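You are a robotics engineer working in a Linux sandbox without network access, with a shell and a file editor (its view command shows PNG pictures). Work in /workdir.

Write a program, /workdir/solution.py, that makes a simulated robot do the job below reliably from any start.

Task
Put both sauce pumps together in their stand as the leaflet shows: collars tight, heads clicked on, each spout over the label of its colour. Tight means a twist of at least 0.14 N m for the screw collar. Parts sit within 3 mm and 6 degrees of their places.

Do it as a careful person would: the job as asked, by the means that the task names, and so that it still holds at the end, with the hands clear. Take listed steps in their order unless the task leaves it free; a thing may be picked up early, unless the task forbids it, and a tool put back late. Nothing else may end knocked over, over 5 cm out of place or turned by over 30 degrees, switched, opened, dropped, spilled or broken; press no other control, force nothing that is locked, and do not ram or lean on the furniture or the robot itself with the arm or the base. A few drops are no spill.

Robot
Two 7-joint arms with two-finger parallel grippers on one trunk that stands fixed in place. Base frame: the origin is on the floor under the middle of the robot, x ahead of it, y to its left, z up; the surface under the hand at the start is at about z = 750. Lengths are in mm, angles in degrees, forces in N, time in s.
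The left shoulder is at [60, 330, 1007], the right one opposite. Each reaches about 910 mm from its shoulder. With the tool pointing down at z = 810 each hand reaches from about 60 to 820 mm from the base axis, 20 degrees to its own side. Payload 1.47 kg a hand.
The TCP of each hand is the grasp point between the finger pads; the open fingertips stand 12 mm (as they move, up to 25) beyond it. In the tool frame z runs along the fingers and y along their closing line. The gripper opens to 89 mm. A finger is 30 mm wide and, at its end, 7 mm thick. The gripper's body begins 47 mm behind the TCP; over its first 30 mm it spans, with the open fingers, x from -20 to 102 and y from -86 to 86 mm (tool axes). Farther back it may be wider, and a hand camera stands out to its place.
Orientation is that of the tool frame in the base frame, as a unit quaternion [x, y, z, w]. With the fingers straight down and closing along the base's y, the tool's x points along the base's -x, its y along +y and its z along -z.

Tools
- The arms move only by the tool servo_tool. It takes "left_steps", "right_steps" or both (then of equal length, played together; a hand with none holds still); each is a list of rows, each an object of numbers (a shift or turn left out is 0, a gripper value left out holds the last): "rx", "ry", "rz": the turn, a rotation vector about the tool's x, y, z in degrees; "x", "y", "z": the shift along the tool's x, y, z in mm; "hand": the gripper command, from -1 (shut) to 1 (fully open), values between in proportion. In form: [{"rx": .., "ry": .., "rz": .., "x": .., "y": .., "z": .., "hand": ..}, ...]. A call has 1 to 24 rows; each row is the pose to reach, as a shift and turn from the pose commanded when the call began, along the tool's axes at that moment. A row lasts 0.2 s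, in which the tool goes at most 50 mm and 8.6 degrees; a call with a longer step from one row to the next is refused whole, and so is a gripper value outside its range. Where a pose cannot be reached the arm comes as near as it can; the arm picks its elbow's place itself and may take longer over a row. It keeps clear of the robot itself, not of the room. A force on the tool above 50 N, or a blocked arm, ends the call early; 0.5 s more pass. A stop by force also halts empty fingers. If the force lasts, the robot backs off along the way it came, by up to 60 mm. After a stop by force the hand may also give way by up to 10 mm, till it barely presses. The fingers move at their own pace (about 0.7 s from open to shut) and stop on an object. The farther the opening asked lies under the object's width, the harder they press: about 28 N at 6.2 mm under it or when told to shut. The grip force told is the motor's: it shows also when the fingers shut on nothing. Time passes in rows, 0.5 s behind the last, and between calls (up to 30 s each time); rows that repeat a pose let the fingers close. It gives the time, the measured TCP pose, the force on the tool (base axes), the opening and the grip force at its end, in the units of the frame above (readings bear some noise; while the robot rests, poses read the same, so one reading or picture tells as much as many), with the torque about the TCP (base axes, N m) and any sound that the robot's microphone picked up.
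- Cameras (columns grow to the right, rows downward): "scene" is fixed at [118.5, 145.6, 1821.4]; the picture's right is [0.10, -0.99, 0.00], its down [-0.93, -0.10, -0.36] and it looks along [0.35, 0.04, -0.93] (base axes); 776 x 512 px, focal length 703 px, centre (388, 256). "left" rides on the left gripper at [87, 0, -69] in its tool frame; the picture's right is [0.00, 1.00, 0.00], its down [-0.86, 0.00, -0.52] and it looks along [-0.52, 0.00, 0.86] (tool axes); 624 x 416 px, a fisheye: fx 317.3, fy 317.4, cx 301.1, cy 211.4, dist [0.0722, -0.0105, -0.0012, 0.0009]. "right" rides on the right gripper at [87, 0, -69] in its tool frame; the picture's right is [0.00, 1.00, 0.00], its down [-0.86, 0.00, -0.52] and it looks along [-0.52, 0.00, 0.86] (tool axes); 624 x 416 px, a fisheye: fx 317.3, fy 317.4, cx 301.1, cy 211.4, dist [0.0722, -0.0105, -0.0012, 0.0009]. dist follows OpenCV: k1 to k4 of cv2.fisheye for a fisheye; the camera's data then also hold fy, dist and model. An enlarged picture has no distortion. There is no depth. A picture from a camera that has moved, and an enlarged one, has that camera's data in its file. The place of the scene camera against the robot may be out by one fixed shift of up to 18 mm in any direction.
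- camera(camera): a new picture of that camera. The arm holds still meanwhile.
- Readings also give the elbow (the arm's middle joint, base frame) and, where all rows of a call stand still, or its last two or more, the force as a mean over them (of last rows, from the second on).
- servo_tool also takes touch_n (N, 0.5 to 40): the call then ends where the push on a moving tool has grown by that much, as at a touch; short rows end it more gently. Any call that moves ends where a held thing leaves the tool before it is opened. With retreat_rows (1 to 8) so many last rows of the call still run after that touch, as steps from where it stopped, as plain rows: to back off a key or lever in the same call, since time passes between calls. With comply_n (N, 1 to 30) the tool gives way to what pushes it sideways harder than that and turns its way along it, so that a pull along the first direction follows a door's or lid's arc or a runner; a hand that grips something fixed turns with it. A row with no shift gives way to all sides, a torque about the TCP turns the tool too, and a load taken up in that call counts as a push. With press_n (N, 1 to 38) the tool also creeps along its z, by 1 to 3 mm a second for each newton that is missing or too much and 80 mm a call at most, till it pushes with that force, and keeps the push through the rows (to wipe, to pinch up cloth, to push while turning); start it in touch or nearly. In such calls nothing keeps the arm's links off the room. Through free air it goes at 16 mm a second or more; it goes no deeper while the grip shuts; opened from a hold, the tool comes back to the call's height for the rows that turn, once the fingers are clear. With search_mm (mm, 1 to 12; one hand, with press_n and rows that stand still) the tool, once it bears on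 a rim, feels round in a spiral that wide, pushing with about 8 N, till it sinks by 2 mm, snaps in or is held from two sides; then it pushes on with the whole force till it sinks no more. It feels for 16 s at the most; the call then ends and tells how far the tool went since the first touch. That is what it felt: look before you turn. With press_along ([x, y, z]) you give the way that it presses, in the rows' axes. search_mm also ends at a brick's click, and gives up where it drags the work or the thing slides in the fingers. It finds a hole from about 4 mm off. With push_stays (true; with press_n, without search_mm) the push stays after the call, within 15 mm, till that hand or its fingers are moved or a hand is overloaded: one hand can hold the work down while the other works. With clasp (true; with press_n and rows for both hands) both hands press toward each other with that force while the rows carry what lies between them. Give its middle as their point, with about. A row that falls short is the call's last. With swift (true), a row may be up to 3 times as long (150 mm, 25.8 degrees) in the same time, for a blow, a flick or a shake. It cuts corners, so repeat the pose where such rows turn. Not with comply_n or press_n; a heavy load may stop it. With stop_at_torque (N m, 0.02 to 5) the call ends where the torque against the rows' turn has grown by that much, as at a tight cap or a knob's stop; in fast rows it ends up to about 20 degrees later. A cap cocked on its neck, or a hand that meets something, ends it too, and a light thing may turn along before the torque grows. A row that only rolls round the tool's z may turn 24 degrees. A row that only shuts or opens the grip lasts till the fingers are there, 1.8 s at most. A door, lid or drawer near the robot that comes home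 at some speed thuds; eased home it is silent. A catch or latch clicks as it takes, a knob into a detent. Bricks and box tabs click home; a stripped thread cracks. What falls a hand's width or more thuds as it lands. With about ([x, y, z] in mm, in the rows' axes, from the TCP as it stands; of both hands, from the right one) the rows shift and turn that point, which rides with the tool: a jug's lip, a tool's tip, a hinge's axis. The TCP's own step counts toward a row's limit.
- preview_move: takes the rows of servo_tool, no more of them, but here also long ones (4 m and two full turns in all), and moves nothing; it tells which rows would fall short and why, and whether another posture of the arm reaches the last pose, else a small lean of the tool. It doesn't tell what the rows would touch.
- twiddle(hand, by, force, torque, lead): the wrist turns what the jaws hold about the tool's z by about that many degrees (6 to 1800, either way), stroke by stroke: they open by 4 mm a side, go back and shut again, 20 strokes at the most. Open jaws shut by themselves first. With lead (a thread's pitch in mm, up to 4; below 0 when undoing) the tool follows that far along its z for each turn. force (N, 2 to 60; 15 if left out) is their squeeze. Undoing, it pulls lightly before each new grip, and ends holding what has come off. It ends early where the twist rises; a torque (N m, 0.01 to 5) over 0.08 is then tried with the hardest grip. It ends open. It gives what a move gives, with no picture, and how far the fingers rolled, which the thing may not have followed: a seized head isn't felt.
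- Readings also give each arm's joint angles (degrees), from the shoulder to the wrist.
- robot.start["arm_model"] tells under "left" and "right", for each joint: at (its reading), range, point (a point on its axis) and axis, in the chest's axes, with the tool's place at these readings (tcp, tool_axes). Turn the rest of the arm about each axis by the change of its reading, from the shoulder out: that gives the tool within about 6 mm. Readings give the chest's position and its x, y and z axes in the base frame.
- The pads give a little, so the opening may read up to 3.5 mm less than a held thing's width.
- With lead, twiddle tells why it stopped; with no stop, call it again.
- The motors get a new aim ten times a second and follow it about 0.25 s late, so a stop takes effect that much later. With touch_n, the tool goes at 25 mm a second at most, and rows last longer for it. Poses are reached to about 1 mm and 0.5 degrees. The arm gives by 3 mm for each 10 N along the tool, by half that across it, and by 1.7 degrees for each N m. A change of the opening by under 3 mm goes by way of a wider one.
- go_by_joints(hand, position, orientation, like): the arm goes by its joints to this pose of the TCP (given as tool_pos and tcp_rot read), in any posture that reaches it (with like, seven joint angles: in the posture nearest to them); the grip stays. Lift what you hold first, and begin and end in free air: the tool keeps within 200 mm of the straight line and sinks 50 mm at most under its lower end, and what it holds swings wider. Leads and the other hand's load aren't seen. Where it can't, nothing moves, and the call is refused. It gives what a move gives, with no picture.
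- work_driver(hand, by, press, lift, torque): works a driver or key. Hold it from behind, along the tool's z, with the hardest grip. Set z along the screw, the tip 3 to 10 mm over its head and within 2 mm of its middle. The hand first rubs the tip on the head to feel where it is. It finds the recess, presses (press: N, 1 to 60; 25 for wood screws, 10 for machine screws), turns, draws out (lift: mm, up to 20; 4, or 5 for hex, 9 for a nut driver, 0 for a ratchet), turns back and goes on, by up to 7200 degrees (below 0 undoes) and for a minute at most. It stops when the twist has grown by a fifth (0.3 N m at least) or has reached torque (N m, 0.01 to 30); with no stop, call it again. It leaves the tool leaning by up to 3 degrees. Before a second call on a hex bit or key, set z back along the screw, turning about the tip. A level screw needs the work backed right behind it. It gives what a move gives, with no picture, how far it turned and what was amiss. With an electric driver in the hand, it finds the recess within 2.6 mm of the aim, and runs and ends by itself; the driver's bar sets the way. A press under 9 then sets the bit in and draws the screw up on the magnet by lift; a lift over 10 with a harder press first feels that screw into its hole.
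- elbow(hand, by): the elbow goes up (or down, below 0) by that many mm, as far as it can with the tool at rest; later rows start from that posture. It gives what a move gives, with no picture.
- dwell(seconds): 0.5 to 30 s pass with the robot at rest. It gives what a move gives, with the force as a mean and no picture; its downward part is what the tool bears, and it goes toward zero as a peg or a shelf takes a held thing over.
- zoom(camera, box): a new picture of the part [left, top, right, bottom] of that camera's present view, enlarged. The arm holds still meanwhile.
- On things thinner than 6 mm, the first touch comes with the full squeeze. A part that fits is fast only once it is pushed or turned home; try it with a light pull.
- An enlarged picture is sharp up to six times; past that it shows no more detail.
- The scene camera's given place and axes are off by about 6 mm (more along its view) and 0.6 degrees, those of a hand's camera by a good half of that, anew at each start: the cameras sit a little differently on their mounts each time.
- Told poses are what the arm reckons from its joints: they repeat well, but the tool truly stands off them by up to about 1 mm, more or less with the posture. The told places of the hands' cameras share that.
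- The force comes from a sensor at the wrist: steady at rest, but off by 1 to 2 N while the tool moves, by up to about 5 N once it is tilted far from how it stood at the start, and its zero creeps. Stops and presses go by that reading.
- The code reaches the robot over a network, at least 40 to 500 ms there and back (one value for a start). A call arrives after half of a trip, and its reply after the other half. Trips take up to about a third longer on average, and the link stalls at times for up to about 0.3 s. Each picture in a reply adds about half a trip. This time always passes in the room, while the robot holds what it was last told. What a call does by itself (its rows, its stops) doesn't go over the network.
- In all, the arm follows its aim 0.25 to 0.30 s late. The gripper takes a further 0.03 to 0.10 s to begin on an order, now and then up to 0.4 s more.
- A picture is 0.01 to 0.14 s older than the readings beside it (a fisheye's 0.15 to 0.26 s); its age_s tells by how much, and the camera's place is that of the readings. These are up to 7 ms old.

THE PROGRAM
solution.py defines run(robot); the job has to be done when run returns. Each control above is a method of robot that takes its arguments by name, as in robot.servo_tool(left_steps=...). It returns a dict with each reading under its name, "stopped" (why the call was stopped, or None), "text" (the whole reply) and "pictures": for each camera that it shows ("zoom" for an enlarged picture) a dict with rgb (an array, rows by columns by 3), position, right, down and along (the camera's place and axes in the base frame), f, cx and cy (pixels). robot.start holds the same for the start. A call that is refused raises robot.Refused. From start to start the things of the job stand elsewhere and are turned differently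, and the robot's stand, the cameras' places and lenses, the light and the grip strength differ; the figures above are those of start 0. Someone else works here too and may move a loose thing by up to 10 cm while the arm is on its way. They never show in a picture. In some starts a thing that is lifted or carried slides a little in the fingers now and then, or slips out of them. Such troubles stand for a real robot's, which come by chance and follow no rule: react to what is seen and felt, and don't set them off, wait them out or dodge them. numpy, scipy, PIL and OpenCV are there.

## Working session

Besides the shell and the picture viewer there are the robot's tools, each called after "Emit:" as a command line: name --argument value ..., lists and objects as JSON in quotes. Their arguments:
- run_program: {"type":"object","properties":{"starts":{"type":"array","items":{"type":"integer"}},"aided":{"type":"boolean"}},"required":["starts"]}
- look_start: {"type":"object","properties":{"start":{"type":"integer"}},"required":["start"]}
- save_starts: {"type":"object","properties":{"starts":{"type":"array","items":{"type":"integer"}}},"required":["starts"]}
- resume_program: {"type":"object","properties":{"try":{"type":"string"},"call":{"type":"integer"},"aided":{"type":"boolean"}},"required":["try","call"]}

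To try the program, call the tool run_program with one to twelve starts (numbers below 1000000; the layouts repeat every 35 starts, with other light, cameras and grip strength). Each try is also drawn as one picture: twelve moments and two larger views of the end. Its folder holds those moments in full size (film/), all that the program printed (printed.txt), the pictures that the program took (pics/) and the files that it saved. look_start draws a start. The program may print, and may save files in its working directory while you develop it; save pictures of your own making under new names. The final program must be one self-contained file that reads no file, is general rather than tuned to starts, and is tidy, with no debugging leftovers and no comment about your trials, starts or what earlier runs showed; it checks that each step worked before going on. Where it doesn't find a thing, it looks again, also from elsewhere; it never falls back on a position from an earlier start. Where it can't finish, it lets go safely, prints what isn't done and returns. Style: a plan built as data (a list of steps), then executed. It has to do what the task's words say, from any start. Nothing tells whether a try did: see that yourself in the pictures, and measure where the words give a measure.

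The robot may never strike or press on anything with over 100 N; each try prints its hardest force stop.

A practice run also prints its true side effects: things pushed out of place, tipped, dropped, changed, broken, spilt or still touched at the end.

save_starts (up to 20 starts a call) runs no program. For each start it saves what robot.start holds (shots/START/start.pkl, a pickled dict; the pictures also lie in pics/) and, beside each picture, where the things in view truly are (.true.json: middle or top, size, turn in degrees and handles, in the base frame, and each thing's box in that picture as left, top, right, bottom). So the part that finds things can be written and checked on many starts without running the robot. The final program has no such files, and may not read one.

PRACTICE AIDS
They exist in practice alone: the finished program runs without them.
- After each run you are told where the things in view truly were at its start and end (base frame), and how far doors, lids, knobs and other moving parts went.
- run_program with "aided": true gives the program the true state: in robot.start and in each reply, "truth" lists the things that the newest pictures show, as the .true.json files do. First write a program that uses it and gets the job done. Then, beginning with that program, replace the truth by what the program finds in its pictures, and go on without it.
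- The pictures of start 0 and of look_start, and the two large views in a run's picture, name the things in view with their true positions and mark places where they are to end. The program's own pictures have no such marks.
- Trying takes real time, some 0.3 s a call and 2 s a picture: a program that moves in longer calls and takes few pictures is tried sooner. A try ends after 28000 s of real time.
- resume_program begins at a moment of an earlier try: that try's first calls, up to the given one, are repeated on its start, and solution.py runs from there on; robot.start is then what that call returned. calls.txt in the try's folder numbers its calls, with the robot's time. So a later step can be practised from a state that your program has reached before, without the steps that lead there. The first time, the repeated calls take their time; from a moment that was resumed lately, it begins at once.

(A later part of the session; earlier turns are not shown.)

```bash
cd /workdir; cat src/g_volume.py src/h_find.py
```

```text
# ---------------------------------------------------------------- level edges in space

class FlatEdges:
    """A view's edges as seen from straight above: maps at 2 mm a pixel on the table, and a list of the strong ones."""

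    SPAN, BINS = 330, 8

    def __init__(self, view):
        self.eye = view.eye
        corner, size = view.eye[:2] - self.SPAN, (2 * self.SPAN,) * 2
        shade = SHADE * view.flatten(view.shade, corner, size)
        gx, gy = cv2.Sobel(shade, -1, 1, 0, scale=0.25), cv2.Sobel(shade, -1, 0, 1, scale=0.25)
        cos2, sin2 = (cv2.GaussianBlur(part.sum(axis=2), (0, 0), 0.7) for part in (gx * gx - gy * gy, 2 * gx * gy))
        power, normal = np.hypot(cos2, sin2), np.arctan2(sin2, cos2) / 2
        xs, ys = np.meshgrid(*(np.arange(n, dtype=np.float32) for n in size))
        seen = cv2.erode(view.flatten(view.clear, corner, size), np.ones((7, 7)))
        seen &= np.hypot(xs - self.SPAN, ys - self.SPAN) < min(self.SPAN - 2, 1.1 * (view.eye[2] - TABLE))
        strength = seen * power / (power + (2 * FAINT) ** 2)
        for side in (-1, 1):
            strength *= power >= cv2.remap(power, xs + side * np.cos(normal), ys + side * np.sin(normal), cv2.INTER_LINEAR)
        way = (normal / math.pi + 0.5) * self.BINS
        planes = [(255 * strength * np.clip(1.67 - 1.25 * np.abs(wrap(way - k, self.BINS)), 0, 1)).astype(np.uint8)
                  for k in range(self.BINS)]
        planes = [cv2.resize(cv2.dilate(plane, np.ones((3, 3))), (self.SPAN,) * 2, interpolation=cv2.INTER_AREA)
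                  for plane in planes]
        self.planes = np.dstack(planes[:4]), np.dstack(planes[4:]), 255 * seen[::2, ::2]
        strong = strength > 0.4
        self.spots = np.column_stack([xs[strong], ys[strong]]) - self.SPAN
        self.ways = np.rint(way[strong]).astype(np.int8) % self.BINS

    def scale(self, z):
        """How much larger than on the table things look at this height."""
        return (self.eye[2] - TABLE) / (self.eye[2] - z)


class Volume:
    """For each cell over the table and each level direction, how well the views agree on an edge there.

    Its cloud holds the points above the mats that the views place at one height and at no other.
    """

    CELL, LAYER, SLABS = 2.0, 4.0, 20  # a slab is two layers thick
    LEVELS = TABLE + LAYER * np.arange(52)

    def __init__(self, views):
        eyes = np.array([view.eye[:2] for view in views])
        self.low = eyes.min(axis=0) - 230
        self.size = tuple(int(v) for v in (np.ptp(eyes, axis=0) + 460) / self.CELL)
        self.edges = np.zeros((self.SLABS, FlatEdges.BINS, *self.size[::-1]), np.uint8)
        flats = [FlatEdges(view) for view in views]
        supports = [np.zeros((len(flat.spots), len(self.LEVELS)), np.uint8) for flat in flats]
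        for k, z in enumerate(self.LEVELS):
            total = np.zeros((*self.size[::-1], FlatEdges.BINS + 1), np.uint16)
            for flat in flats:
                self.add(total, flat, z)
            level = (total[..., :-1] / np.maximum(total[..., -1:] / np.float32(255), 3)).astype(np.uint8)
            for flat, support in zip(flats, supports):
                cells = np.rint((flat.eye[:2] + flat.spots / flat.scale(z) - self.low) / self.CELL).astype(int)
                x, y = np.clip(cells, 0, np.array(self.size) - 1).T
                support[:, k] = level[y, x, flat.ways]
            near = self.edges[max(0, (k - 1) // 2):(k + 1) // 2 + 1]
            np.maximum(near, np.ascontiguousarray(level.transpose(2, 0, 1)), out=near)
        self.cloud = self.condense(flats, supports)

    def add(self, total, flat, z):
        scale = flat.scale(z)
        first, last = (np.clip((flat.eye[:2] + side * flat.SPAN / scale - self.low) / self.CELL, 0, self.size).astype(int)
                       for side in (-1, 1))
        if (last > first).all():
            origin = flat.SPAN - 0.5 + scale * (self.low + first * self.CELL - flat.eye[:2])
            to_flat = np.column_stack([scale * self.CELL * np.eye(2), origin]) / 2
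            total[first[1]:last[1], first[0]:last[0]] += np.dstack([
                cv2.warpAffine(plane, to_flat, tuple(last - first), flags=cv2.INTER_LINEAR | cv2.WARP_INVERSE_MAP)
                for plane in flat.planes])

    def condense(self, flats, supports):
        votes, layers = [], np.arange(len(self.LEVELS))
        for flat, support in zip(flats, supports):
            best = support.argmax(axis=1)
            rival = np.where(np.abs(layers - best[:, None]) > 4, support, 0).max(axis=1)
            sure = (support.max(axis=1) > np.maximum(90, rival + 15.0)) & (best > 3)
            heights = self.LEVELS[best[sure], None]
            points = np.hstack([flat.eye[:2] + flat.spots[sure] / flat.scale(heights), heights])
            votes.append(np.unique(np.rint(points / self.LAYER), axis=0))
        cells, count = np.unique(np.vstack(votes), axis=0, return_counts=True)
        points = cells[count >= 2] * self.LAYER
        tree = spatial.KDTree(points)
        clusters = csgraph.connected_components(tree.sparse_distance_matrix(tree, 9), directed=False)[1]
        return points[np.bincount(clusters)[clusters] >= np.maximum(6, (points[:, 2] - MAT) / 4)]

    def search(self, shape, frames, count, region=None):
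        """The best places for a shape in any of these poses over the origin: anywhere, or among some points."""
        rim = math.ceil(shape.radius / self.CELL) + 1
        first, last = np.full(2, rim), np.array(self.size) - rim
        if region is not None:
            cells = ((region[:, :2] - self.low) / self.CELL).astype(int)
            first, last = np.maximum(first, cells.min(axis=0)), np.minimum(last, cells.max(axis=0))
        width, height = last - first
        if min(width, height) < 8:
            return []
        best, winner = np.full((height, width), -1, np.float32), np.zeros((height, width), np.int16)
        for number, frame in enumerate(frames):
            _, places, ways, _ = outline_from(shape, frame, 1e5 * Z, shape.solids[:0], steepest=0.75)
            cells = np.unique(np.rint(np.column_stack([
                np.clip((places[:, 2] - TABLE) / self.LAYER / 2 - 0.25, 0, self.SLABS - 1),
                np.arctan2(ways[:, 1], ways[:, 0]) / math.pi * FlatEdges.BINS,
                places[:, :2] / self.CELL + first])).astype(int), axis=0)
            cells = cells[np.random.default_rng(0).permutation(len(cells))[:80]]
            total = np.zeros((height, width), np.uint16)
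            for slab, way, x, y in cells:
                total += self.edges[slab, way % FlatEdges.BINS, y:y + height, x:x + width]
            score = total.astype(np.float32)
            score = (score - cv2.blur(score, (15, 15))) / (255 * len(cells))
            winner[score > best] = number
            best = np.maximum(best, score)
        peaks = np.argwhere(best == cv2.dilate(best, np.ones((7, 7))))
        peaks = peaks[np.argsort(-best[tuple(peaks.T)])[:count]]
        return [shift(*(self.low + self.CELL * (first + (x, y)))) @ frames[winner[y, x]] for y, x in peaks]


# ---------------------------------------------------------------- the kinds of parts

def turns(axis, *degrees):
    return [spin(axis, value) for value in degrees]


ALL_ROUND = tuple(range(0, 360, 15))


@dataclass(eq=False)
class Hold:
    """A place to grip: the fingers close across the frame's z axis, at its origin."""

    frame: np.ndarray
    width: float
    depths: tuple  # how far the fingertips may reach past that place, the best first
    sides: tuple = ALL_ROUND  # the directions that the camera's side may face
    cost: float = 0.0
    pitches: tuple = ALL_ROUND  # how far the tool may be swung about the fingers' closing line


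@dataclass(eq=False)
class Kind:
    name: str
    shape: Shape
    period: float  # the turn about its axis after which it fits as before
    clear: float  # the score from which a fit is believed
    holds: list
    likely: list  # groups of ways in which it may rest
    unlikely: list
    halfway: list = field(default_factory=list)  # ways to lay it down on the way from upside down to upright
    tipped: list = field(default_factory=list)  # ways to set it down from which it falls upright or halfway
    twins: list = field(default_factory=list)  # moves after which it looks nearly the same
    reversals: list = field(default_factory=list)  # turns about its middle that change nothing for the job
    count: int = 2
    weight: float = 0.3  # N

    def flips(self):
        return [shift(*self.shape.middle) @ turn @ shift(*-self.shape.middle) for turn in self.reversals]

    def symmetries(self):
        return np.array([turn @ flip for turn in turns(Z, *np.arange(0, 360, self.period)) for flip in LEVEL + self.flips])

    @property
    def round(self):
        return self.period <= 15

    def displacement(self, old, new):
        """The least move that takes the part from one pose to another."""
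        if not self.round:
            return new @ inverse(old)
        return shift(*carry(new, self.shape.middle)) @ bend(old[:3, 2], new[:3, 2]) @ shift(*-carry(old, self.shape.middle))

    def resting(self, turn):
        """Its pose in this turn, with its middle over the origin and its lowest point on it."""
        frame = turn @ shift(*-self.shape.middle)
        return moved(frame, -carry(frame, self.shape.corners)[:, 2].min() * Z)

    def settled(self, frame):
        """The pose that it falls into when it is let go in this one."""
        rests = np.array(LEVEL + self.halfway + OVERTURNED)[:, None] @ self.symmetries
        ups = rests[..., 2, :3].reshape(-1, 3) @ frame[:3, :3].T
        corners = carry(frame, self.shape.corners)
        pivot = shift(*corners[corners[:, 2].argmin()])
        frame = pivot @ bend(ups[ups[:, 2].argmax()], Z) @ inverse(pivot) @ frame
        return moved(frame, (pivot[2, 3] - carry(frame, self.shape.corners)[:, 2].min()) * Z)

    def tumbled(self):
        """Groups of all the ways in which it may be propped up."""
        if self.round:
            return []
        return [[bend(carry(spin(Y, tilt), Z) @ spin(Z, turn)[:3, :3], Z)
                 for tilt in tilts for turn in np.arange(0, self.period, 360 / round(18 * math.sin(math.radians(tilt))))]
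                for tilts in ((20, 40), (60,), (77,), (90,), (103,), (120,), (140, 160))]

    def guesses(self, rests, level):
        """Its poses on a level in these ways of resting, all round."""
        frames = []
        for frame in map(self.resting, rests):
            step = max(3.0, 290 / np.linalg.norm(carry(frame, self.shape.corners)[:, :2], axis=1).max())
            period = self.period if abs(frame[2, 2]) > 0.999 else 360
            frames += [upright(0, 0, level, yaw) @ frame for yaw in np.arange(0, period, step)]
        return frames


LEVEL, OVERTURNED = [np.eye(4)], turns(X, 180)
LEANING = [turns(Y, 15, 30), turns(Y, 45, 60, 75), turns(Y, 105, 120)]
ACROSS = (90, 270)
SNUG_DEPTH = 18.0  # how far the fingers reach down a part that all but fills their opening
KINDS = {kind.name: kind for kind in (
    Kind("stand", stand_shape(), 180, 0.3, [], [LEVEL], [], twins=turns(Z, 180), count=1),
    Kind("jar", jar_shape(), 180, 0.27,
         [Hold(shift(z=66), 52, (12, 2), ACROSS), Hold(shift(z=22), 52, (12, 2), ACROSS, 0.5),
          *(Hold(shift(0, y, 60), 52, (9,), ACROSS, 0.5) for y in (-32, 32)),
          *(Hold(shift(0, y, 80), 2.5, (5, 2), (0, 180), 3) for y in (-44.75, 44.75)),
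          *(Hold(shift(26 * side, 0, 44) @ spin(Y, 90 * side), 88, (SNUG_DEPTH,), ACROSS, 4, (-45, -30, -15, 0, 15, 30, 45))
            for side in (-1, 1))],
         [LEVEL + turns(X, 7) + turns(Y, 11)], [turns(X, 90), turns(Y, 90), OVERTURNED],
         turns(X, 90, -90) + turns(Y, 90, -90), weight=0.6),
    Kind("lid", lid_shape(), 180, 0.22,
         [Hold(shift(z=10), 54, (4, 2), ACROSS), *(Hold(shift(0, y, 10), 54, (4, 2), ACROSS, 1.5) for y in (-28, 28)),
          Hold(shift(z=16), 46.6, (1.6,), (0, 180), 3, (0,))],
         [LEVEL + turns(X, 8) + turns(Y, 13)], [OVERTURNED, turns(X, 20, 35, 90), turns(Y, 25, 40)], turns(X, 90, -90),
         turns(X, -35, 35), weight=0.6),
    Kind("barrel", barrel_shape(), 90, 0.23,
         [Hold(shift(z=100), 26.8, (5.5, 2)), Hold(shift(z=62), 26.8, (8, 4), cost=0.5), Hold(shift(z=20), 26.8, (8,), cost=1)],
         [LEVEL, turns(Y, 87)], LEANING + [OVERTURNED], turns(Y, 87), twins=turns(Z, -30, 30), weight=1.3),
    Kind("ball", ball_shape(), 15, 0.3, [Hold(shift(z=7), 14, (5, 3))], [LEVEL], [],
         reversals=turns(Y, -45, -30, -15, 15, 30, 45)),
    Kind("spring", spring_shape(), 15, 0.1,
         [Hold(shift(z=z), 18.6, (7, 4), cost=cost) for z, cost in ((54, 0), (44, 0.3), (8, 0), (18, 0.3))],
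         [turns(Z, 0, 90, 180, 270), turns(Y, 90)], LEANING[:2], turns(Y, 90),
         twins=turns(Z, -120, 120) + [shift(z=-7.3), shift(z=7.3)], reversals=OVERTURNED),
    Kind("plunger", plunger_shape(), 15, 0.3,
         [Hold(shift(z=60), 10, (8, 4)), Hold(shift(z=45), 10, (7, 4, 2), cost=0.3), Hold(shift(z=6), 20.3, (4,), cost=1)],
         [LEVEL, turns(Y, 92)], LEANING + [OVERTURNED], turns(Y, 92)),
    Kind("collar", collar_shape(), 15, 0.27,
         [Hold(shift(z=9), 37.2, (5, 2)), Hold(shift(z=4), 37.2, (2,), cost=1, pitches=(-180, -145, -140, 140, 145)),
          Hold(shift(10, 0, 8) @ spin(Y, 90), 16, (6,), ACROSS, 2, (-30, -15, 0, 15, 30))],
         [LEVEL + turns(Y, 17)], [OVERTURNED, turns(Y, 40, 65, 90)], turns(Y, 90), turns(Y, 35)),
    *(Kind(f"{colour} head", head_shape(colour), 360, 0.25,
           [Hold(shift(z=21), 32.9, (10, 6), (-15, 0, 15, 165, 180, 195), pitches=(-7, 7, *ALL_ROUND)),
            Hold(shift(z=4), 27.8, (5, 3), (0, 90, 180, 270), 1.5),
            Hold(shift(35, 0, 16) @ spin(Y, 90), 8, (4, 2), cost=2)],
           [LEVEL, turns(X, -83, 83)], [OVERTURNED, turns(X, -40, 40)], turns(X, -83, 83), turns(X, -110, -25, -12, 12, 25, 110),
           twins=turns(Z, -10, 10), count=1)
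      for colour in ("red", "green")))}


# ---------------------------------------------------------------- finding them

@dataclass(eq=False)
class Part:
    kind: Kind
    frame: np.ndarray
    belief: float = 1.0

    @property
    def shape(self):
        return self.kind.shape

    @property
    def middle(self):
        return carry(self.frame, self.shape.middle)

    @property
    def skin(self):
        return carry(self.frame, self.shape.skin)

    @property
    def corners(self):
        return carry(self.frame, self.shape.corners)

    @property
    def tilt(self):
        return min(angle((self.frame @ turn)[:3, 2], Z) for turn in LEVEL + self.kind.reversals)

    @property
    def merit(self):
        """The belief, in favour of standing upright."""
        return self.belief * (1.15 if self.tilt < 3 else 1)

    @property
    def possible(self):
        return self.belief >= POSSIBLE and self.corners[:, 2].min() > TABLE - 6

    def accounts_for(self, points):
        """Which points of a cloud lie in it, on it or just over it, as heights are less sure than places."""
        planes = self.shape.hull @ inverse(self.frame)
        own = np.linalg.norm(points - self.middle, axis=1) < self.shape.radius + 24
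        outside = points[own] @ planes[:, :3].T + planes[:, 3]
        own[own] = np.any([(outside - rise * planes[:, 2]).max(axis=1) < margin
                           for rise, margin in ((0, 7), (10, 3), (20, 3))], axis=0)
        return own

    def overlaps(self, other):
        if np.linalg.norm(self.middle - other.middle) > self.shape.radius + other.shape.radius:
            return False
        small, large = sorted((self.skin, other.skin), key=len)
        return np.mean(spatial.KDTree(large).query(small)[0] < 4) > 0.4


@dataclass(eq=False)
class Load(Part):
    """A part in the fingers; its frame is given in the tool's."""

    grasp: np.ndarray = None  # the tool's pose in the part's frame, as planned
    width: float = 0.0
    origin: np.ndarray = None  # the pose that it was taken from


by_merit = operator.attrgetter("merit")
POSSIBLE = 0.55  # the belief from which a find is worth a closer look
SEEN = 1.0  # enough for a part that is known to be there
NEAR = 1.2  # enough for a loose part, seen from near by
PLAIN = 1.6  # enough for a loose part, seen from afar
CERTAIN = 1.8  # no other pose needs to be tried
ROUGH = (2, 2, 4, 5, 5, 5)  # how far a first guess may be out


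def views_of(place, views):
    """The nearest views that show a place."""
    showing = [view for view in views if view.shows(place) and not hidden(place[None], view.eye, view.own_solids)[0]]
    return sorted(showing, key=lambda view: np.linalg.norm(view.eye - place))[:5]


def belief_in(kind, frame, views, blockers=()):
    """How well the views' edges and colours bear out a part in this pose."""
    try:
        score = Profiles(kind.shape, frame, views, blockers, 4.0).score()
    except Trouble:
        return 0.0
    return score / kind.clear * min(1, colour_share(kind.shape, frame, views, blockers) / 0.55)


def examine(kind, guess, views, slack, blockers=(), reach=6.0, anchor=None):
    """The part that the views show near a guess."""
    if kind.name == "ball":
        slack = (*slack[:3], 1e-3, 1e-3, 1e-3)
    with contextlib.suppress(Trouble):
        guess = fit(kind.shape, guess, views, slack, blockers, reach, anchor)
    return Part(kind, guess, belief_in(kind, guess, views, blockers))


def identify(kind, guess, views, blockers=()):
    """As `examine`, from a rough guess, and with the look-alike poses tried too."""
    first = examine(kind, guess, views, ROUGH, blockers)
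    guess = first.frame if first.belief > 1.2 else guess
    rivals = [examine(kind, guess @ twin, views, ROUGH, blockers) for twin in kind.twins]
    best = max([first] + rivals, key=by_merit)
    if best.tilt > 3 and abs(best.frame[2, 2]) > 0.9:
        standing = shift(*best.middle) @ spin(Z, yaw_of(best.frame)) @ shift(*-kind.shape.middle)
        best = max(best, examine(kind, standing, views, (2, 2, 4, 0.5, 0.5, 5), blockers), key=by_merit)
    return best


def scrutinise(part, views, blockers):
    """As `identify`, and with the part swayed about either end where that leaves doubt."""
    kind, best = part.kind, identify(part.kind, part.frame, views, blockers)
    if best.belief >= CERTAIN or best.belief < 0.25 or kind.name == "ball":
        return best
    length = kind.shape.corners[:, 2].max()
    step = math.degrees(min(0.3, 7 / kind.shape.radius))
    leans = [spin(axis, tilt) for tilt in np.arange(step, 50, step) for axis in circle(round(6 * tilt / step))]
    ends = [best.frame @ shift(z=z) for z in (0.1 * length, 0.9 * length)]
    swayed = [(end @ lean @ inverse(end) @ best.frame, end) for end in ends for lean in leans]
    rivals = [examine(kind, frame, views, (2, 2, 3, step / 2, step / 2, 4), blockers, 10, end)
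              for frame, end in swayed if colour_share(kind.shape, frame, views, blockers) > 0.4]
    return max(best, identify(kind, max([best] + rivals, key=by_merit).frame, views, blockers), key=by_merit)


def leads(volume, views, kind, rests, known, level, region):
    """Poses that suit the volume's edges and the colours, the best first, each with the views that show it."""
    for frame in volume.search(kind.shape, kind.guesses(rests, level), 24, region):
        guess = Part(kind, frame)
        near = views_of(guess.middle, views)
        if len(near) > 1 and not any(map(guess.overlaps, known)):
            if any(colour_share(kind.shape, frame @ twin, near) > 0.25 for twin in LEVEL + kind.twins[:1]):
                yield frame, near


def candidates(volume, views, kind, groups, count, known, level=(TABLE + MAT) / 2, region=None):
    """The likeliest places of `count` parts of a kind, resting in one of these ways, beside the known parts."""
    found, plain = [], []
    for rests in groups:
        for rank, (frame, near) in enumerate(leads(volume, views, kind, rests, known, level, region)):
            if rank >= count + (2 if len(plain) >= count or len(groups) > 4 else 8):
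                break
            found.append(identify(kind, frame, near, known))
            if found[-1].belief >= PLAIN and not any(map(found[-1].overlaps, plain)):
                plain.append(found[-1])
    return found
```

```bash
cd /workdir; cat src/i_scene.py src/j_plan.py
```

```text
# ---------------------------------------------------------------- the parts' places in a pump

@dataclass(frozen=True)
class Seat:
    """Where a part goes: into or onto its guide.  Heights count from the guide's rim."""

    guide: str
    rim: float  # in the guide's frame
    depth: float  # how far the part's foot goes below the rim
    tips: float  # how low the fingertips may go
    tolerance: tuple = (3, 3, 2.5, 3, 3, 4)  # of the seated part's place and turn
    drop: float = 0.0  # how far above its place the part may be let go
    lean: float = 32.0  # how far the tool may lean
    lever: float = 60.0  # how far from the part's axis the fingers may be
    sight: float = 0.0  # how far off that axis the camera has to be to see the part's foot
    stem: float = 0.0  # the height of a stem that the part has to pass over first


SEATS = {
    "jar": Seat("stand", 48, 40, 2, lever=20, sight=24),
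    "lid": Seat("jar", 88, 6, -2),
    "barrel": Seat("lid", 14, 88, 6, sight=20),
    "ball": Seat("barrel", 106, 104, 2.5, drop=110, lean=47),
    "spring": Seat("barrel", 106, 97, 2.5, drop=76, lean=47),
    "plunger": Seat("barrel", 106, 35, 2.5, (5, 5, 4, 9, 9, 90), drop=6, lean=47),
    "collar": Seat("barrel", 106, 4.5, -10, (2, 2, 3, 5, 5, 90), stem=33),
    "head": Seat("plunger", 68, 11.5, -24, (3, 3, 3, 5, 5, 180), lean=9, lever=20),
}
POCKETS = {"red": -46, "green": 46}
SUNK = ("ball", "spring")  # the parts that end out of sight in the barrel


def kind_for(name, colour):
    return KINDS.get(name) or KINDS[f"{colour} {name}"]


# ---------------------------------------------------------------- what is on the table

def inside(outline, places):
    """How far places lie inside the convex hull of some points (below 0: outside)."""
    sides = spatial.ConvexHull(outline[:, :2]).equations
    return -(places[..., :2] @ sides[:, :2].T + sides[:, 2]).max(axis=-1)


def find_mats(views, area):
    """The corners of the pale blue mats in and round an area of the table."""
    corner, size = area.min(axis=0) - 280, tuple(int(v) + 560 for v in np.ptp(area, axis=0))
    table = cv2.fillConvexPoly(np.zeros(size[::-1], np.uint8), cv2.convexHull(np.int32(area - corner)), 1) > 0
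    votes, voters = np.zeros((2, *size[::-1]), np.uint8)
    for lens in {view.lens for view in views}:
        own = [view for view in views if view.lens is lens]
        samples = np.vstack([view.flatten(view.shade, corner, size)[table & (view.flatten(view.clear, corner, size) > 0)][::9]
                             for view in own])
        if len(samples) < 100:
            continue
        marble = np.median(samples[samples[:, 1] <= np.percentile(samples[:, 1], 40)], axis=0)
        for view in own:
            r, g, b = np.moveaxis(SHADE * (cv2.blur(view.shade, (3, 3)) - np.float32(marble)), 2, 0)
            pale = (g > 0.35) & (np.abs(g - r - 0.075) < 0.055) & (np.abs(b - r - 0.14) < 0.11)
            votes += view.flatten(pale * view.clear, corner, size, MAT)
            voters += view.flatten(view.clear, corner, size, MAT)
    mask = cv2.morphologyEx(np.uint8(votes > 0.45 * voters), cv2.MORPH_OPEN, np.ones((15, 15)))
    patches = cv2.findContours(mask, cv2.RETR_EXTERNAL, cv2.CHAIN_APPROX_SIMPLE)[0]
    boxes = [cv2.minAreaRect(patch) for patch in patches if cv2.contourArea(patch) > 15000]
    return [corner + cv2.boxPoints(box) for box in boxes if 160 < min(box[1]) and max(box[1]) < 330]


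def pillars(points):
    """The points, and the space under them down to the mats."""
    drops = points[:, None] - 12.0 * np.arange(20)[:, None] * Z
    return np.unique(np.rint(drops[drops[..., 2] > MAT + 4] / 4), axis=0) * 4


CHEST = lattice(np.arange(60, 161, 20), np.arange(-460, 461, 20), np.arange(810, 1011, 40))


class Scene:
    """The stand with what is fitted in it, the loose parts, the mats and all other things."""

    def __init__(self):
        self.stand, self.pumps, self.loose = None, {"red": {}, "green": {}}, []
        self.clutter, self.mats, self.area = np.zeros((0, 3)), [], None

    @property
    def fitted(self):
        return [part for pump in self.pumps.values() for part in pump.values()]

    @property
    def assembly(self):
        return [self.stand] + self.fitted if self.stand else []

    @property
    def parts(self):
        return self.assembly + self.loose

    def others(self, part):
        return [other for other in self.parts if other is not part]

    def missing(self):
        present = [part.kind for part in self.fitted + self.loose + [self.stand] if part]
        return {kind: kind.count - present.count(kind) for kind in KINDS.values() if kind.count > present.count(kind)}

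    def obstacles(self, parts):
        return np.vstack([self.clutter, CHEST, *(part.skin for part in parts)])

    def decks(self):
        """The level tops of the stand and of the jars or lids in it, each as its corners and height."""
        tops = [self.stand] + [pump.get("lid") or pump.get("jar") for pump in self.pumps.values()]
        rims = {seat.guide: seat.rim for seat in SEATS.values()}
        return [(part.corners, part.frame[2, 3] + rims[part.kind.name]) for part in tops if part]

    def ground(self, places, margin=2.0):
        heights = np.full(places.shape[:-1], TABLE)
        for outline, height in [(mat, MAT) for mat in self.mats] + self.decks():
            heights[inside(outline, places) > -margin] = height
        return heights

    def skyline(self, places, reach):
        """The height of the tallest thing within reach of some places."""
        points = np.vstack([self.clutter, *(part.corners for part in self.parts)])
        return points[spatial.KDTree(places[:, :2]).query(points[:, :2])[0] < reach, 2].max(initial=MAT)

    def place_stand(self, frame):
        """Put the stand there, with all that is in it."""
        if angle(frame[:3, 2], Z) < 1.5:
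            frame = upright(*frame[:2, 3], TABLE if frame[2, 3] < (TABLE + MAT) / 2 else MAT, yaw_of(frame))
        self.stand = self.stand or Part(KINDS["stand"], frame)
        move = frame @ inverse(self.stand.frame)
        for part in self.assembly:
            part.frame = move @ part.frame

    def guides(self, name, colour):
        """The parts that show where a part has to go."""
        names = {"collar": ("barrel", "plunger"), "head": ("collar", "plunger")}.get(name, [SEATS[name].guide])
        return [self.pumps[colour].get(guide, self.stand) for guide in names]

    def mouth(self, name, colour):
        """The frame on the rim that a part goes into, turned as the part is to be."""
        guide = self.pumps[colour].get(SEATS[name].guide, self.stand)
        mouth = guide.frame @ shift(POCKETS[colour] if guide is self.stand else 0, 0, SEATS[name].rim)
        if name == "head":
            return pose((self.stand.frame @ spin(Z, -90))[:3, :3], mouth[:3, 3])
        return aligned(mouth, self.stand.frame[:3, 2])

    def seat(self, name, colour):
        return self.mouth(name, colour) @ shift(z=-SEATS[name].depth)

    def open_seats(self):
        """A part in the first empty seat of each pump."""
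        names = {colour: [name for name in SEATS if name not in pump] for colour, pump in self.pumps.items()}
        return [Part(kind_for(left[0], colour), self.seat(left[0], colour))
                for colour, left in names.items() if left and self.stand]

    def misfit(self, part, name, colour):
        """How far a part is shifted and turned from a seat."""
        offset = min(inverse(self.seat(name, colour)) @ part.frame @ part.kind.symmetries,
                     key=lambda offset: np.linalg.norm(turn_of(offset)))
        return np.array([*(carry(offset, part.shape.middle[2] * Z) - part.shape.middle[2] * Z), *turn_of(offset)])

    def install(self, part, name, colour):
        """Take a loose part as fitted, at its seat's height."""
        part.frame = moved(part.frame, -self.misfit(part, name, colour)[2] * self.stand.frame[:3, 2])
        self.loose.remove(part)
        self.pumps[colour][name] = part

    def renew_clutter(self, cloud, concerned):
        """Take the points that belong to no part as the other things, in the area concerned."""
        for part in self.parts:
            cloud = cloud[~part.accounts_for(cloud)]
        self.clutter = np.vstack([self.clutter[~concerned(self.clutter)], pillars(cloud[concerned(cloud)])])

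    def free_spots(self, part):
        """Level places to set a part down, each with the room round it."""
        low, high = self.area.min(axis=0), self.area.max(axis=0)
        spots = lattice(np.arange(low[0], high[0], 15), np.arange(low[1], high[1], 15), [0])
        size = np.linalg.norm(part.shape.corners[:, :2], axis=1).max()
        room = spatial.KDTree(self.obstacles(self.others(part))[:, :2]).query(spots[:, :2])[0] - size
        spots[:, 2] = self.ground(spots, size + 12)
        usable = (inside(self.area, spots) > 0) & (spots[:, 2] == self.ground(spots, -size - 6)) & (room > 10)
        return spots[usable], room[usable]


# ---------------------------------------------------------------- choosing a grasp

OPENING = 14  # how much wider than a part the fingers stand as they come and go


def opened(width):
    return round(min(width + OPENING, OPEN_GAP))


class Room:
    """Distances from the space that the gripper sweeps as it comes in along its fingers, and maybe shuts them."""

    LOW, HIGH, CELL = np.array([-90, -120, -170]), np.array([146, 120, 60]), 2.0

    def __init__(self, gap, shutting=False):
        xs, ys, zs = (np.arange(a, b + 1, self.CELL) for a, b in zip(self.LOW, self.HIGH))
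        between = Shape().block((-15, 15), (-gap / 2, gap / 2), (-40, finger_tip(gap)), False)
        solids = np.vstack([gripper_shape(gap).solids] + [between.solids] * shutting)
        offsets = np.einsum("skj,nj->nsk", solids, np.column_stack([lattice(xs, ys, [0]), np.ones(len(xs) * len(ys))]))
        slopes = np.where(np.abs(solids[..., 2]) < 1e-6, 1e-6, solids[..., 2])
        last = np.where(slopes > 0, -offsets / slopes, np.inf).min(axis=2)
        first = np.where(slopes < 0, -offsets / slopes, -np.inf).max(axis=2)
        front = np.where(first < last, last, -np.inf).max(axis=1).reshape(len(xs), len(ys), 1)
        self.field = np.minimum(4 * self.CELL * ndimage.distance_transform_edt(zs > front), 255).astype(np.uint8)

    def distances(self, tools, points):
        """From each of the tool's poses to each point."""
        turns = (tools[:, :3, :3] / self.CELL).astype(np.float32)
        origins = np.einsum("ni,nij->nj", tools[:, :3, 3], turns) + self.LOW / self.CELL - 0.5
        cells = (points.astype(np.float32) @ turns - origins[:, None].astype(np.float32)).astype(np.int32)
        return self.field.ravel()[np.ravel_multi_index(np.moveaxis(cells, -1, 0), self.field.shape, mode="clip")] / np.float32(4)

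    def crowding(self, tools, points):
        """A cost that grows as the gripper nears the points."""
        batches = (self.distances(tools[k:k + 100], points) for k in range(0, len(tools), 100))
        return np.concatenate([3 * np.log1p((np.exp(-gaps / 3) + 3 * (gaps == 0)).sum(axis=1)) for gaps in batches])


room_for = functools.lru_cache(maxsize=16)(Room)


@functools.lru_cache(maxsize=None)
def grasps_of(kind):
    """The tool's poses in a part's frame that leave the part room, with the widths gripped and costs."""
    found = []
    skin = kind.shape.skin[::1 + len(kind.shape.skin) // 900]
    for hold in kind.holds:
        ways = np.array([hold.frame @ tool_pose((0, 0, 0), side, pitch)
                         for side in hold.sides for pitch in hold.pitches])
        for (rank, depth), aside in itertools.product(enumerate(hold.depths), (0, -6, 6, -11, 11)):
            tools = ways @ shift(aside, 0, depth - finger_tip(hold.width))
            for gap in (opened(hold.width + 4 - OPENING), opened(hold.width)):
                tools = tools[room_for(gap).distances(tools, skin).min(axis=1, initial=9) > 0]
            found += [(tool, hold.width, hold.cost + 0.5 * rank + aside ** 2 / 80) for tool in tools]
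    return tuple(map(np.array, zip(*found)))


def fingertips(widths):
    """The corners of the fingertips in the tool's frame, for each width gripped."""
    corners = {width: lattice((-15, 0, 15), (-width / 2 - 14, -width / 2, width / 2, width / 2 + 14), [finger_tip(width)])
               for width in set(widths)}
    return np.array([corners[width] for width in widths])


def squared(part):
    """The part's frame, turned about a round part's axis so that its y is level."""
    if not part.kind.round or abs(part.frame[2, 2]) > 0.995:
        return part.frame
    return part.frame @ spin(Z, math.degrees(math.atan2(part.frame[2, 1], part.frame[2, 0])))


@dataclass
class Goal:
    """Where a part may be taken, and on what terms."""

    frames: np.ndarray
    costs: np.ndarray
    floors: np.ndarray  # the least heights of the fingertips
    obstacles: np.ndarray
    lean: float
    drop: float = 0.0
    lever: float = np.inf
    sight: float = 0.0
    lift: float = 25.0  # the length of the straight way down


@dataclass
class Move:
    cost: float
    hand: Hand
    part: Part
    tool: np.ndarray  # where the part is gripped
    width: float
    target: np.ndarray  # where the part is to go


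STEEPEST = 58.0
HOVER = 115.0


def posture_costs(hand, tools, lean, lift=26.0):
    """A first, cheap rating of the tool's poses, from which it has to rise straight up by `lift`."""
    tilt = np.degrees(np.arccos(np.clip(-tools[..., 2, 2], -1, 1)))
    stretch = hand.stretch(tools)
    utmost = np.maximum(stretch, hand.stretch(tools, lift))
    outward = unit((tools[..., :3, 3] - hand.chain.shoulder) * (1, 1, 0))
    facing = np.sum(outward * tools[..., :3, 0], axis=-1)
    costs = (tilt / 30) ** 2 + np.maximum(0, stretch - 610) / 25 + np.maximum(0, 260 - stretch) / 50 + 0.3 * facing ** 2
    return np.where((tilt <= lean) & (utmost <= REACH), costs + 6 * np.exp(np.minimum(utmost - REACH, 0) / 4), np.inf)


def access_costs(scene, hand, tools, widths, obstacles, back):
    """The cost of reaching poses among the obstacles, coming from `back` behind them."""
    joints, reached = hand.chain.solve(tools)
    reached &= hand.chain.solve(tools @ shift(z=-back), joints, rounds=10)[1]
    costs = np.where(reached, np.maximum(0, np.abs(joints[:, 6]) - 140) / 20, np.inf)
    links = hand.chain.forward(joints)[1][:, 3:6]
    arm = np.linspace(links[:, 0], links[:, 2], 5)[2:]
    costs += np.maximum(0, 90 - spatial.KDTree(obstacles).query(arm)[0].min(axis=0)) / 3
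    near = obstacles[spatial.KDTree(tools[:, :3, 3]).query(obstacles, distance_upper_bound=240)[0] < 240]
    for width in set(widths[reached]):
        these, gap = reached & (widths == width), opened(width)
        costs[these] += room_for(gap, True).crowding(tools[these], near)
        corners = gripper_shape(gap).corners
        corners = corners[corners[:, 2] < -20] @ tools[these, :3, :3].transpose(0, 2, 1) + tools[these, None, :3, 3]
        costs[these] += np.where((corners[..., 2] - scene.ground(corners)).min(axis=1) < 5, np.inf, 0)
    return costs


def choose(scene, hands, part, goal, failed=()):
    """The best way to take a part to a goal, or None; grasps like those that have failed rate worse."""
    grasps, widths, grasp_costs = grasps_of(part.kind)
    picks = squared(part) @ grasps
    tips = fingertips(widths)
    soles = tips @ picks[:, :3, :3].transpose(0, 2, 1) + picks[:, None, :3, 3]
    lift = (soles[..., 2] - scene.ground(soles)).min(axis=1)
    grasp_costs = np.where(lift > 0.3, grasp_costs + np.maximum(0, 2 - lift), np.inf) + (picks[:, 2, 1] / 0.25) ** 2
    for tool in failed:
        alike = np.linalg.norm(picks[:, :3, 3] - tool[:3, 3], axis=1) < 15
        grasp_costs = grasp_costs + 4 * alike * (np.einsum("nij,ij->n", picks[:, :3, :3], tool[:3, :3]) > 2.7)
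    obstacles, best = scene.obstacles(scene.others(part)), None
    for hand in hands:
        first = grasp_costs + posture_costs(hand, picks, STEEPEST)
        usable = np.flatnonzero(np.isfinite(first))
        bounds = first[usable] + best_deliveries(hand, goal, grasps[usable], tips[usable])
        order = np.argsort(bounds)[:np.isfinite(bounds).sum()]
        for start in range(0, len(order), 160):
            batch = order[start:start + 160]
            if best and (bounds[batch[0]] > best.cost - 0.5 or start > 800):
                break
            numbers = usable[batch]
            access = access_costs(scene, hand, picks[numbers], widths[numbers], obstacles, HOVER)
            keep = np.argsort(access + bounds[batch])[:20]
            numbers, taken = numbers[keep], first[numbers[keep]] + access[keep]
            tools, costs = deliveries(hand, goal, grasps[numbers], tips[numbers])
            costs += taken[:, None]
            pairs = np.array([(i, j) for i, row in enumerate(costs) for j in np.argsort(row)[:24] if np.isfinite(row[j])])
            if len(pairs):
                i, j = pairs.T
                totals = costs[i, j] + access_costs(scene, hand, tools[i, j], widths[numbers[i]], goal.obstacles, 40)
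                k = totals.argmin()
                if totals[k] < (best.cost if best else np.inf):
                    best = Move(totals[k], hand, part, picks[numbers[i[k]]], widths[numbers[i[k]]], goal.frames[j[k]])
    return best


def deliveries(hand, goal, grasps, tips):
    """The tool's pose and its cheap rating for each grasp at each of the goal's frames."""
    tools = goal.frames[None] @ grasps[:, None]
    lowest = (tools[..., 2, :3] @ tips.transpose(0, 2, 1)).min(axis=2) + tools[..., 2, 3]
    rise = np.maximum(0, goal.floors - lowest)
    tools[..., 2, 3] += rise
    lever = np.linalg.norm(np.einsum("nij,nj->ni", grasps[:, :2, :3], tips.mean(axis=1)) + grasps[:, :2, 3], axis=1)
    allowed = (rise <= goal.drop + 0.3) & (lever[:, None] <= goal.lever)
    blind = np.maximum(0, goal.sight - np.degrees(np.arccos(unit((grasps @ MOUNT)[:, :3, 3])[:, 2:]))) / 4
    costs = goal.costs + rise / 30 + blind + posture_costs(hand, tools, goal.lean, np.maximum(0, goal.lift - rise))
    return tools, np.where(allowed, costs, np.inf)


def best_deliveries(hand, goal, grasps, tips):
    return np.concatenate([deliveries(hand, goal, grasps[k:k + 200], tips[k:k + 200])[1].min(axis=1, initial=np.inf)
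                           for k in range(0, len(grasps) + 1, 200)])


# ---------------------------------------------------------------- the way to a seat

REGRASP = 3.0  # the cost of setting a part down and taking it again


def seat_goal(scene, part, name, colour):
    seat, mouth = SEATS[name], scene.mouth(name, colour)
    frames = scene.seat(name, colour) @ part.kind.symmetries
    own = [scene.stand, *scene.pumps[colour].values()]
    skin = np.vstack([other.skin for other in own])
    obstacles = scene.obstacles([other for other in scene.others(part) if other not in own])
    obstacles = np.vstack([obstacles, skin[np.linalg.norm(skin[:, :2] - mouth[:2, 3], axis=1) > 58]])
    floors = np.full(len(frames), mouth[2, 3] + seat.tips)
    return Goal(frames, np.zeros(len(frames)), floors, obstacles, seat.lean, seat.drop, seat.lever, seat.sight,
                seat.depth + seat.stem + 5)


def roomy_spots(scene, hands, part, onward):
    """A few free places to set a part down, with their costs."""
    spots, room = scene.free_spots(part)
    costs = REGRASP + 60 / room + np.linalg.norm(spots - part.middle, axis=1) / 600
    handy = np.min([np.abs(np.linalg.norm((spots - hand.chain.shoulder)[:, :2], axis=1) - 500).clip(150) / 15
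                    + onward[hand].min() for hand in hands], axis=0)
    chosen = []
    for k in np.argsort(costs + handy):
        if len(chosen) < 8 and all(np.linalg.norm(spots[k] - spots[other]) > 70 for other in chosen):
            chosen.append(k)
    return spots[chosen], costs[chosen]


def resting_goal(scene, hands, part, rests, onward):
    """Free places to set a part down, rated by the way on from there; `onward` rates each hand's grasps."""
    grasps, widths, grasp_costs = grasps_of(part.kind)
    spots, costs = roomy_spots(scene, hands, part, onward)
    places = np.array([upright(*spot, yaw) for spot in spots for yaw in range(0, 360, 30)]).reshape(-1, 4, 4)
    obstacles, frames, ratings = scene.obstacles(scene.others(part)), [], []
    for rest in rests:
        way = part.kind.resting(rest)
        picks, tipping = part.kind.settled(way) @ grasps, angle(part.kind.settled(way)[2, :3], way[2, :3])
        soles = np.einsum("nj,nkj->nk", picks[:, 2, :3], fingertips(widths)).min(axis=1) + picks[:, 2, 3]
        apt = np.flatnonzero((picks[:, 2, 2] < -0.5) & (np.abs(picks[:, 2, 1]) < 0.2) & (soles > 0.3))
        rating = np.full(len(places), np.inf)
        for hand in hands if len(apt) else ():
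            tools = places[:, None] @ picks[apt]
            rough = posture_costs(hand, tools, STEEPEST) + (onward[hand] + grasp_costs)[apt]
            i, j = np.repeat(np.arange(len(places)), 3), np.resize(np.argsort(rough, axis=1)[:, :3], 3 * len(places))
            i, j = i[np.isfinite(rough[i, j])], j[np.isfinite(rough[i, j])]
            if len(i):
                access = access_costs(scene, hand, tools[i, j], widths[apt[j]], obstacles, HOVER)
                np.minimum.at(rating, i, rough[i, j] + access)
        rolls = turns(Z, *np.arange(0, 360, max(part.kind.period, 90))) if rest[2, 2] < 0.999 else LEVEL
        for roll, flip in itertools.product(rolls, LEVEL + part.kind.flips[:1]):
            frames.append(places @ way @ roll @ flip)
            ratings.append(np.repeat(costs, 12) + tipping / 8 + rating)
    frames = np.concatenate(frames)
    return Goal(frames, np.concatenate(ratings), scene.ground(frames[:, :3, 3]) + 1, obstacles, STEEPEST)


def next_move(scene, hands, part, name, colour, failed):
    """The best move toward the part's seat, and whether it ends there."""
    grasps, widths, _ = grasps_of(part.kind)
    goal = seat_goal(scene, part, name, colour)
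    direct = best = choose(scene, hands, part, goal, failed)
    if direct and direct.cost < 2 * REGRASP:
        return direct, True
    onward = {hand: best_deliveries(hand, goal, grasps, fingertips(widths)) for hand in hands}
    lean = np.degrees(np.arccos(np.clip(-grasps[:, 2, 2], -1, 1)))
    detour = np.where(lean <= STEEPEST, 2 * REGRASP + (lean / 30) ** 2, np.inf)
    roundabout = {hand: np.minimum(onward[hand], detour) for hand in hands}
    for rests, costs in ((LEVEL, onward), (part.kind.tipped + part.kind.halfway, roundabout)):
        if rests and (not best or best.cost > 2 * REGRASP):
            move = choose(scene, hands, part, resting_goal(scene, hands, part, rests, costs), failed)
            best = move if move and (not best or move.cost < best.cost) else best
    if not best:
        as_it_lies = [bend(squared(part)[2, :3], Z)]
        goal = resting_goal(scene, hands, part, as_it_lies, {hand: np.zeros(len(grasps)) for hand in hands})
        best = choose(scene, hands, part, goal, failed)
    return best, best is direct
```

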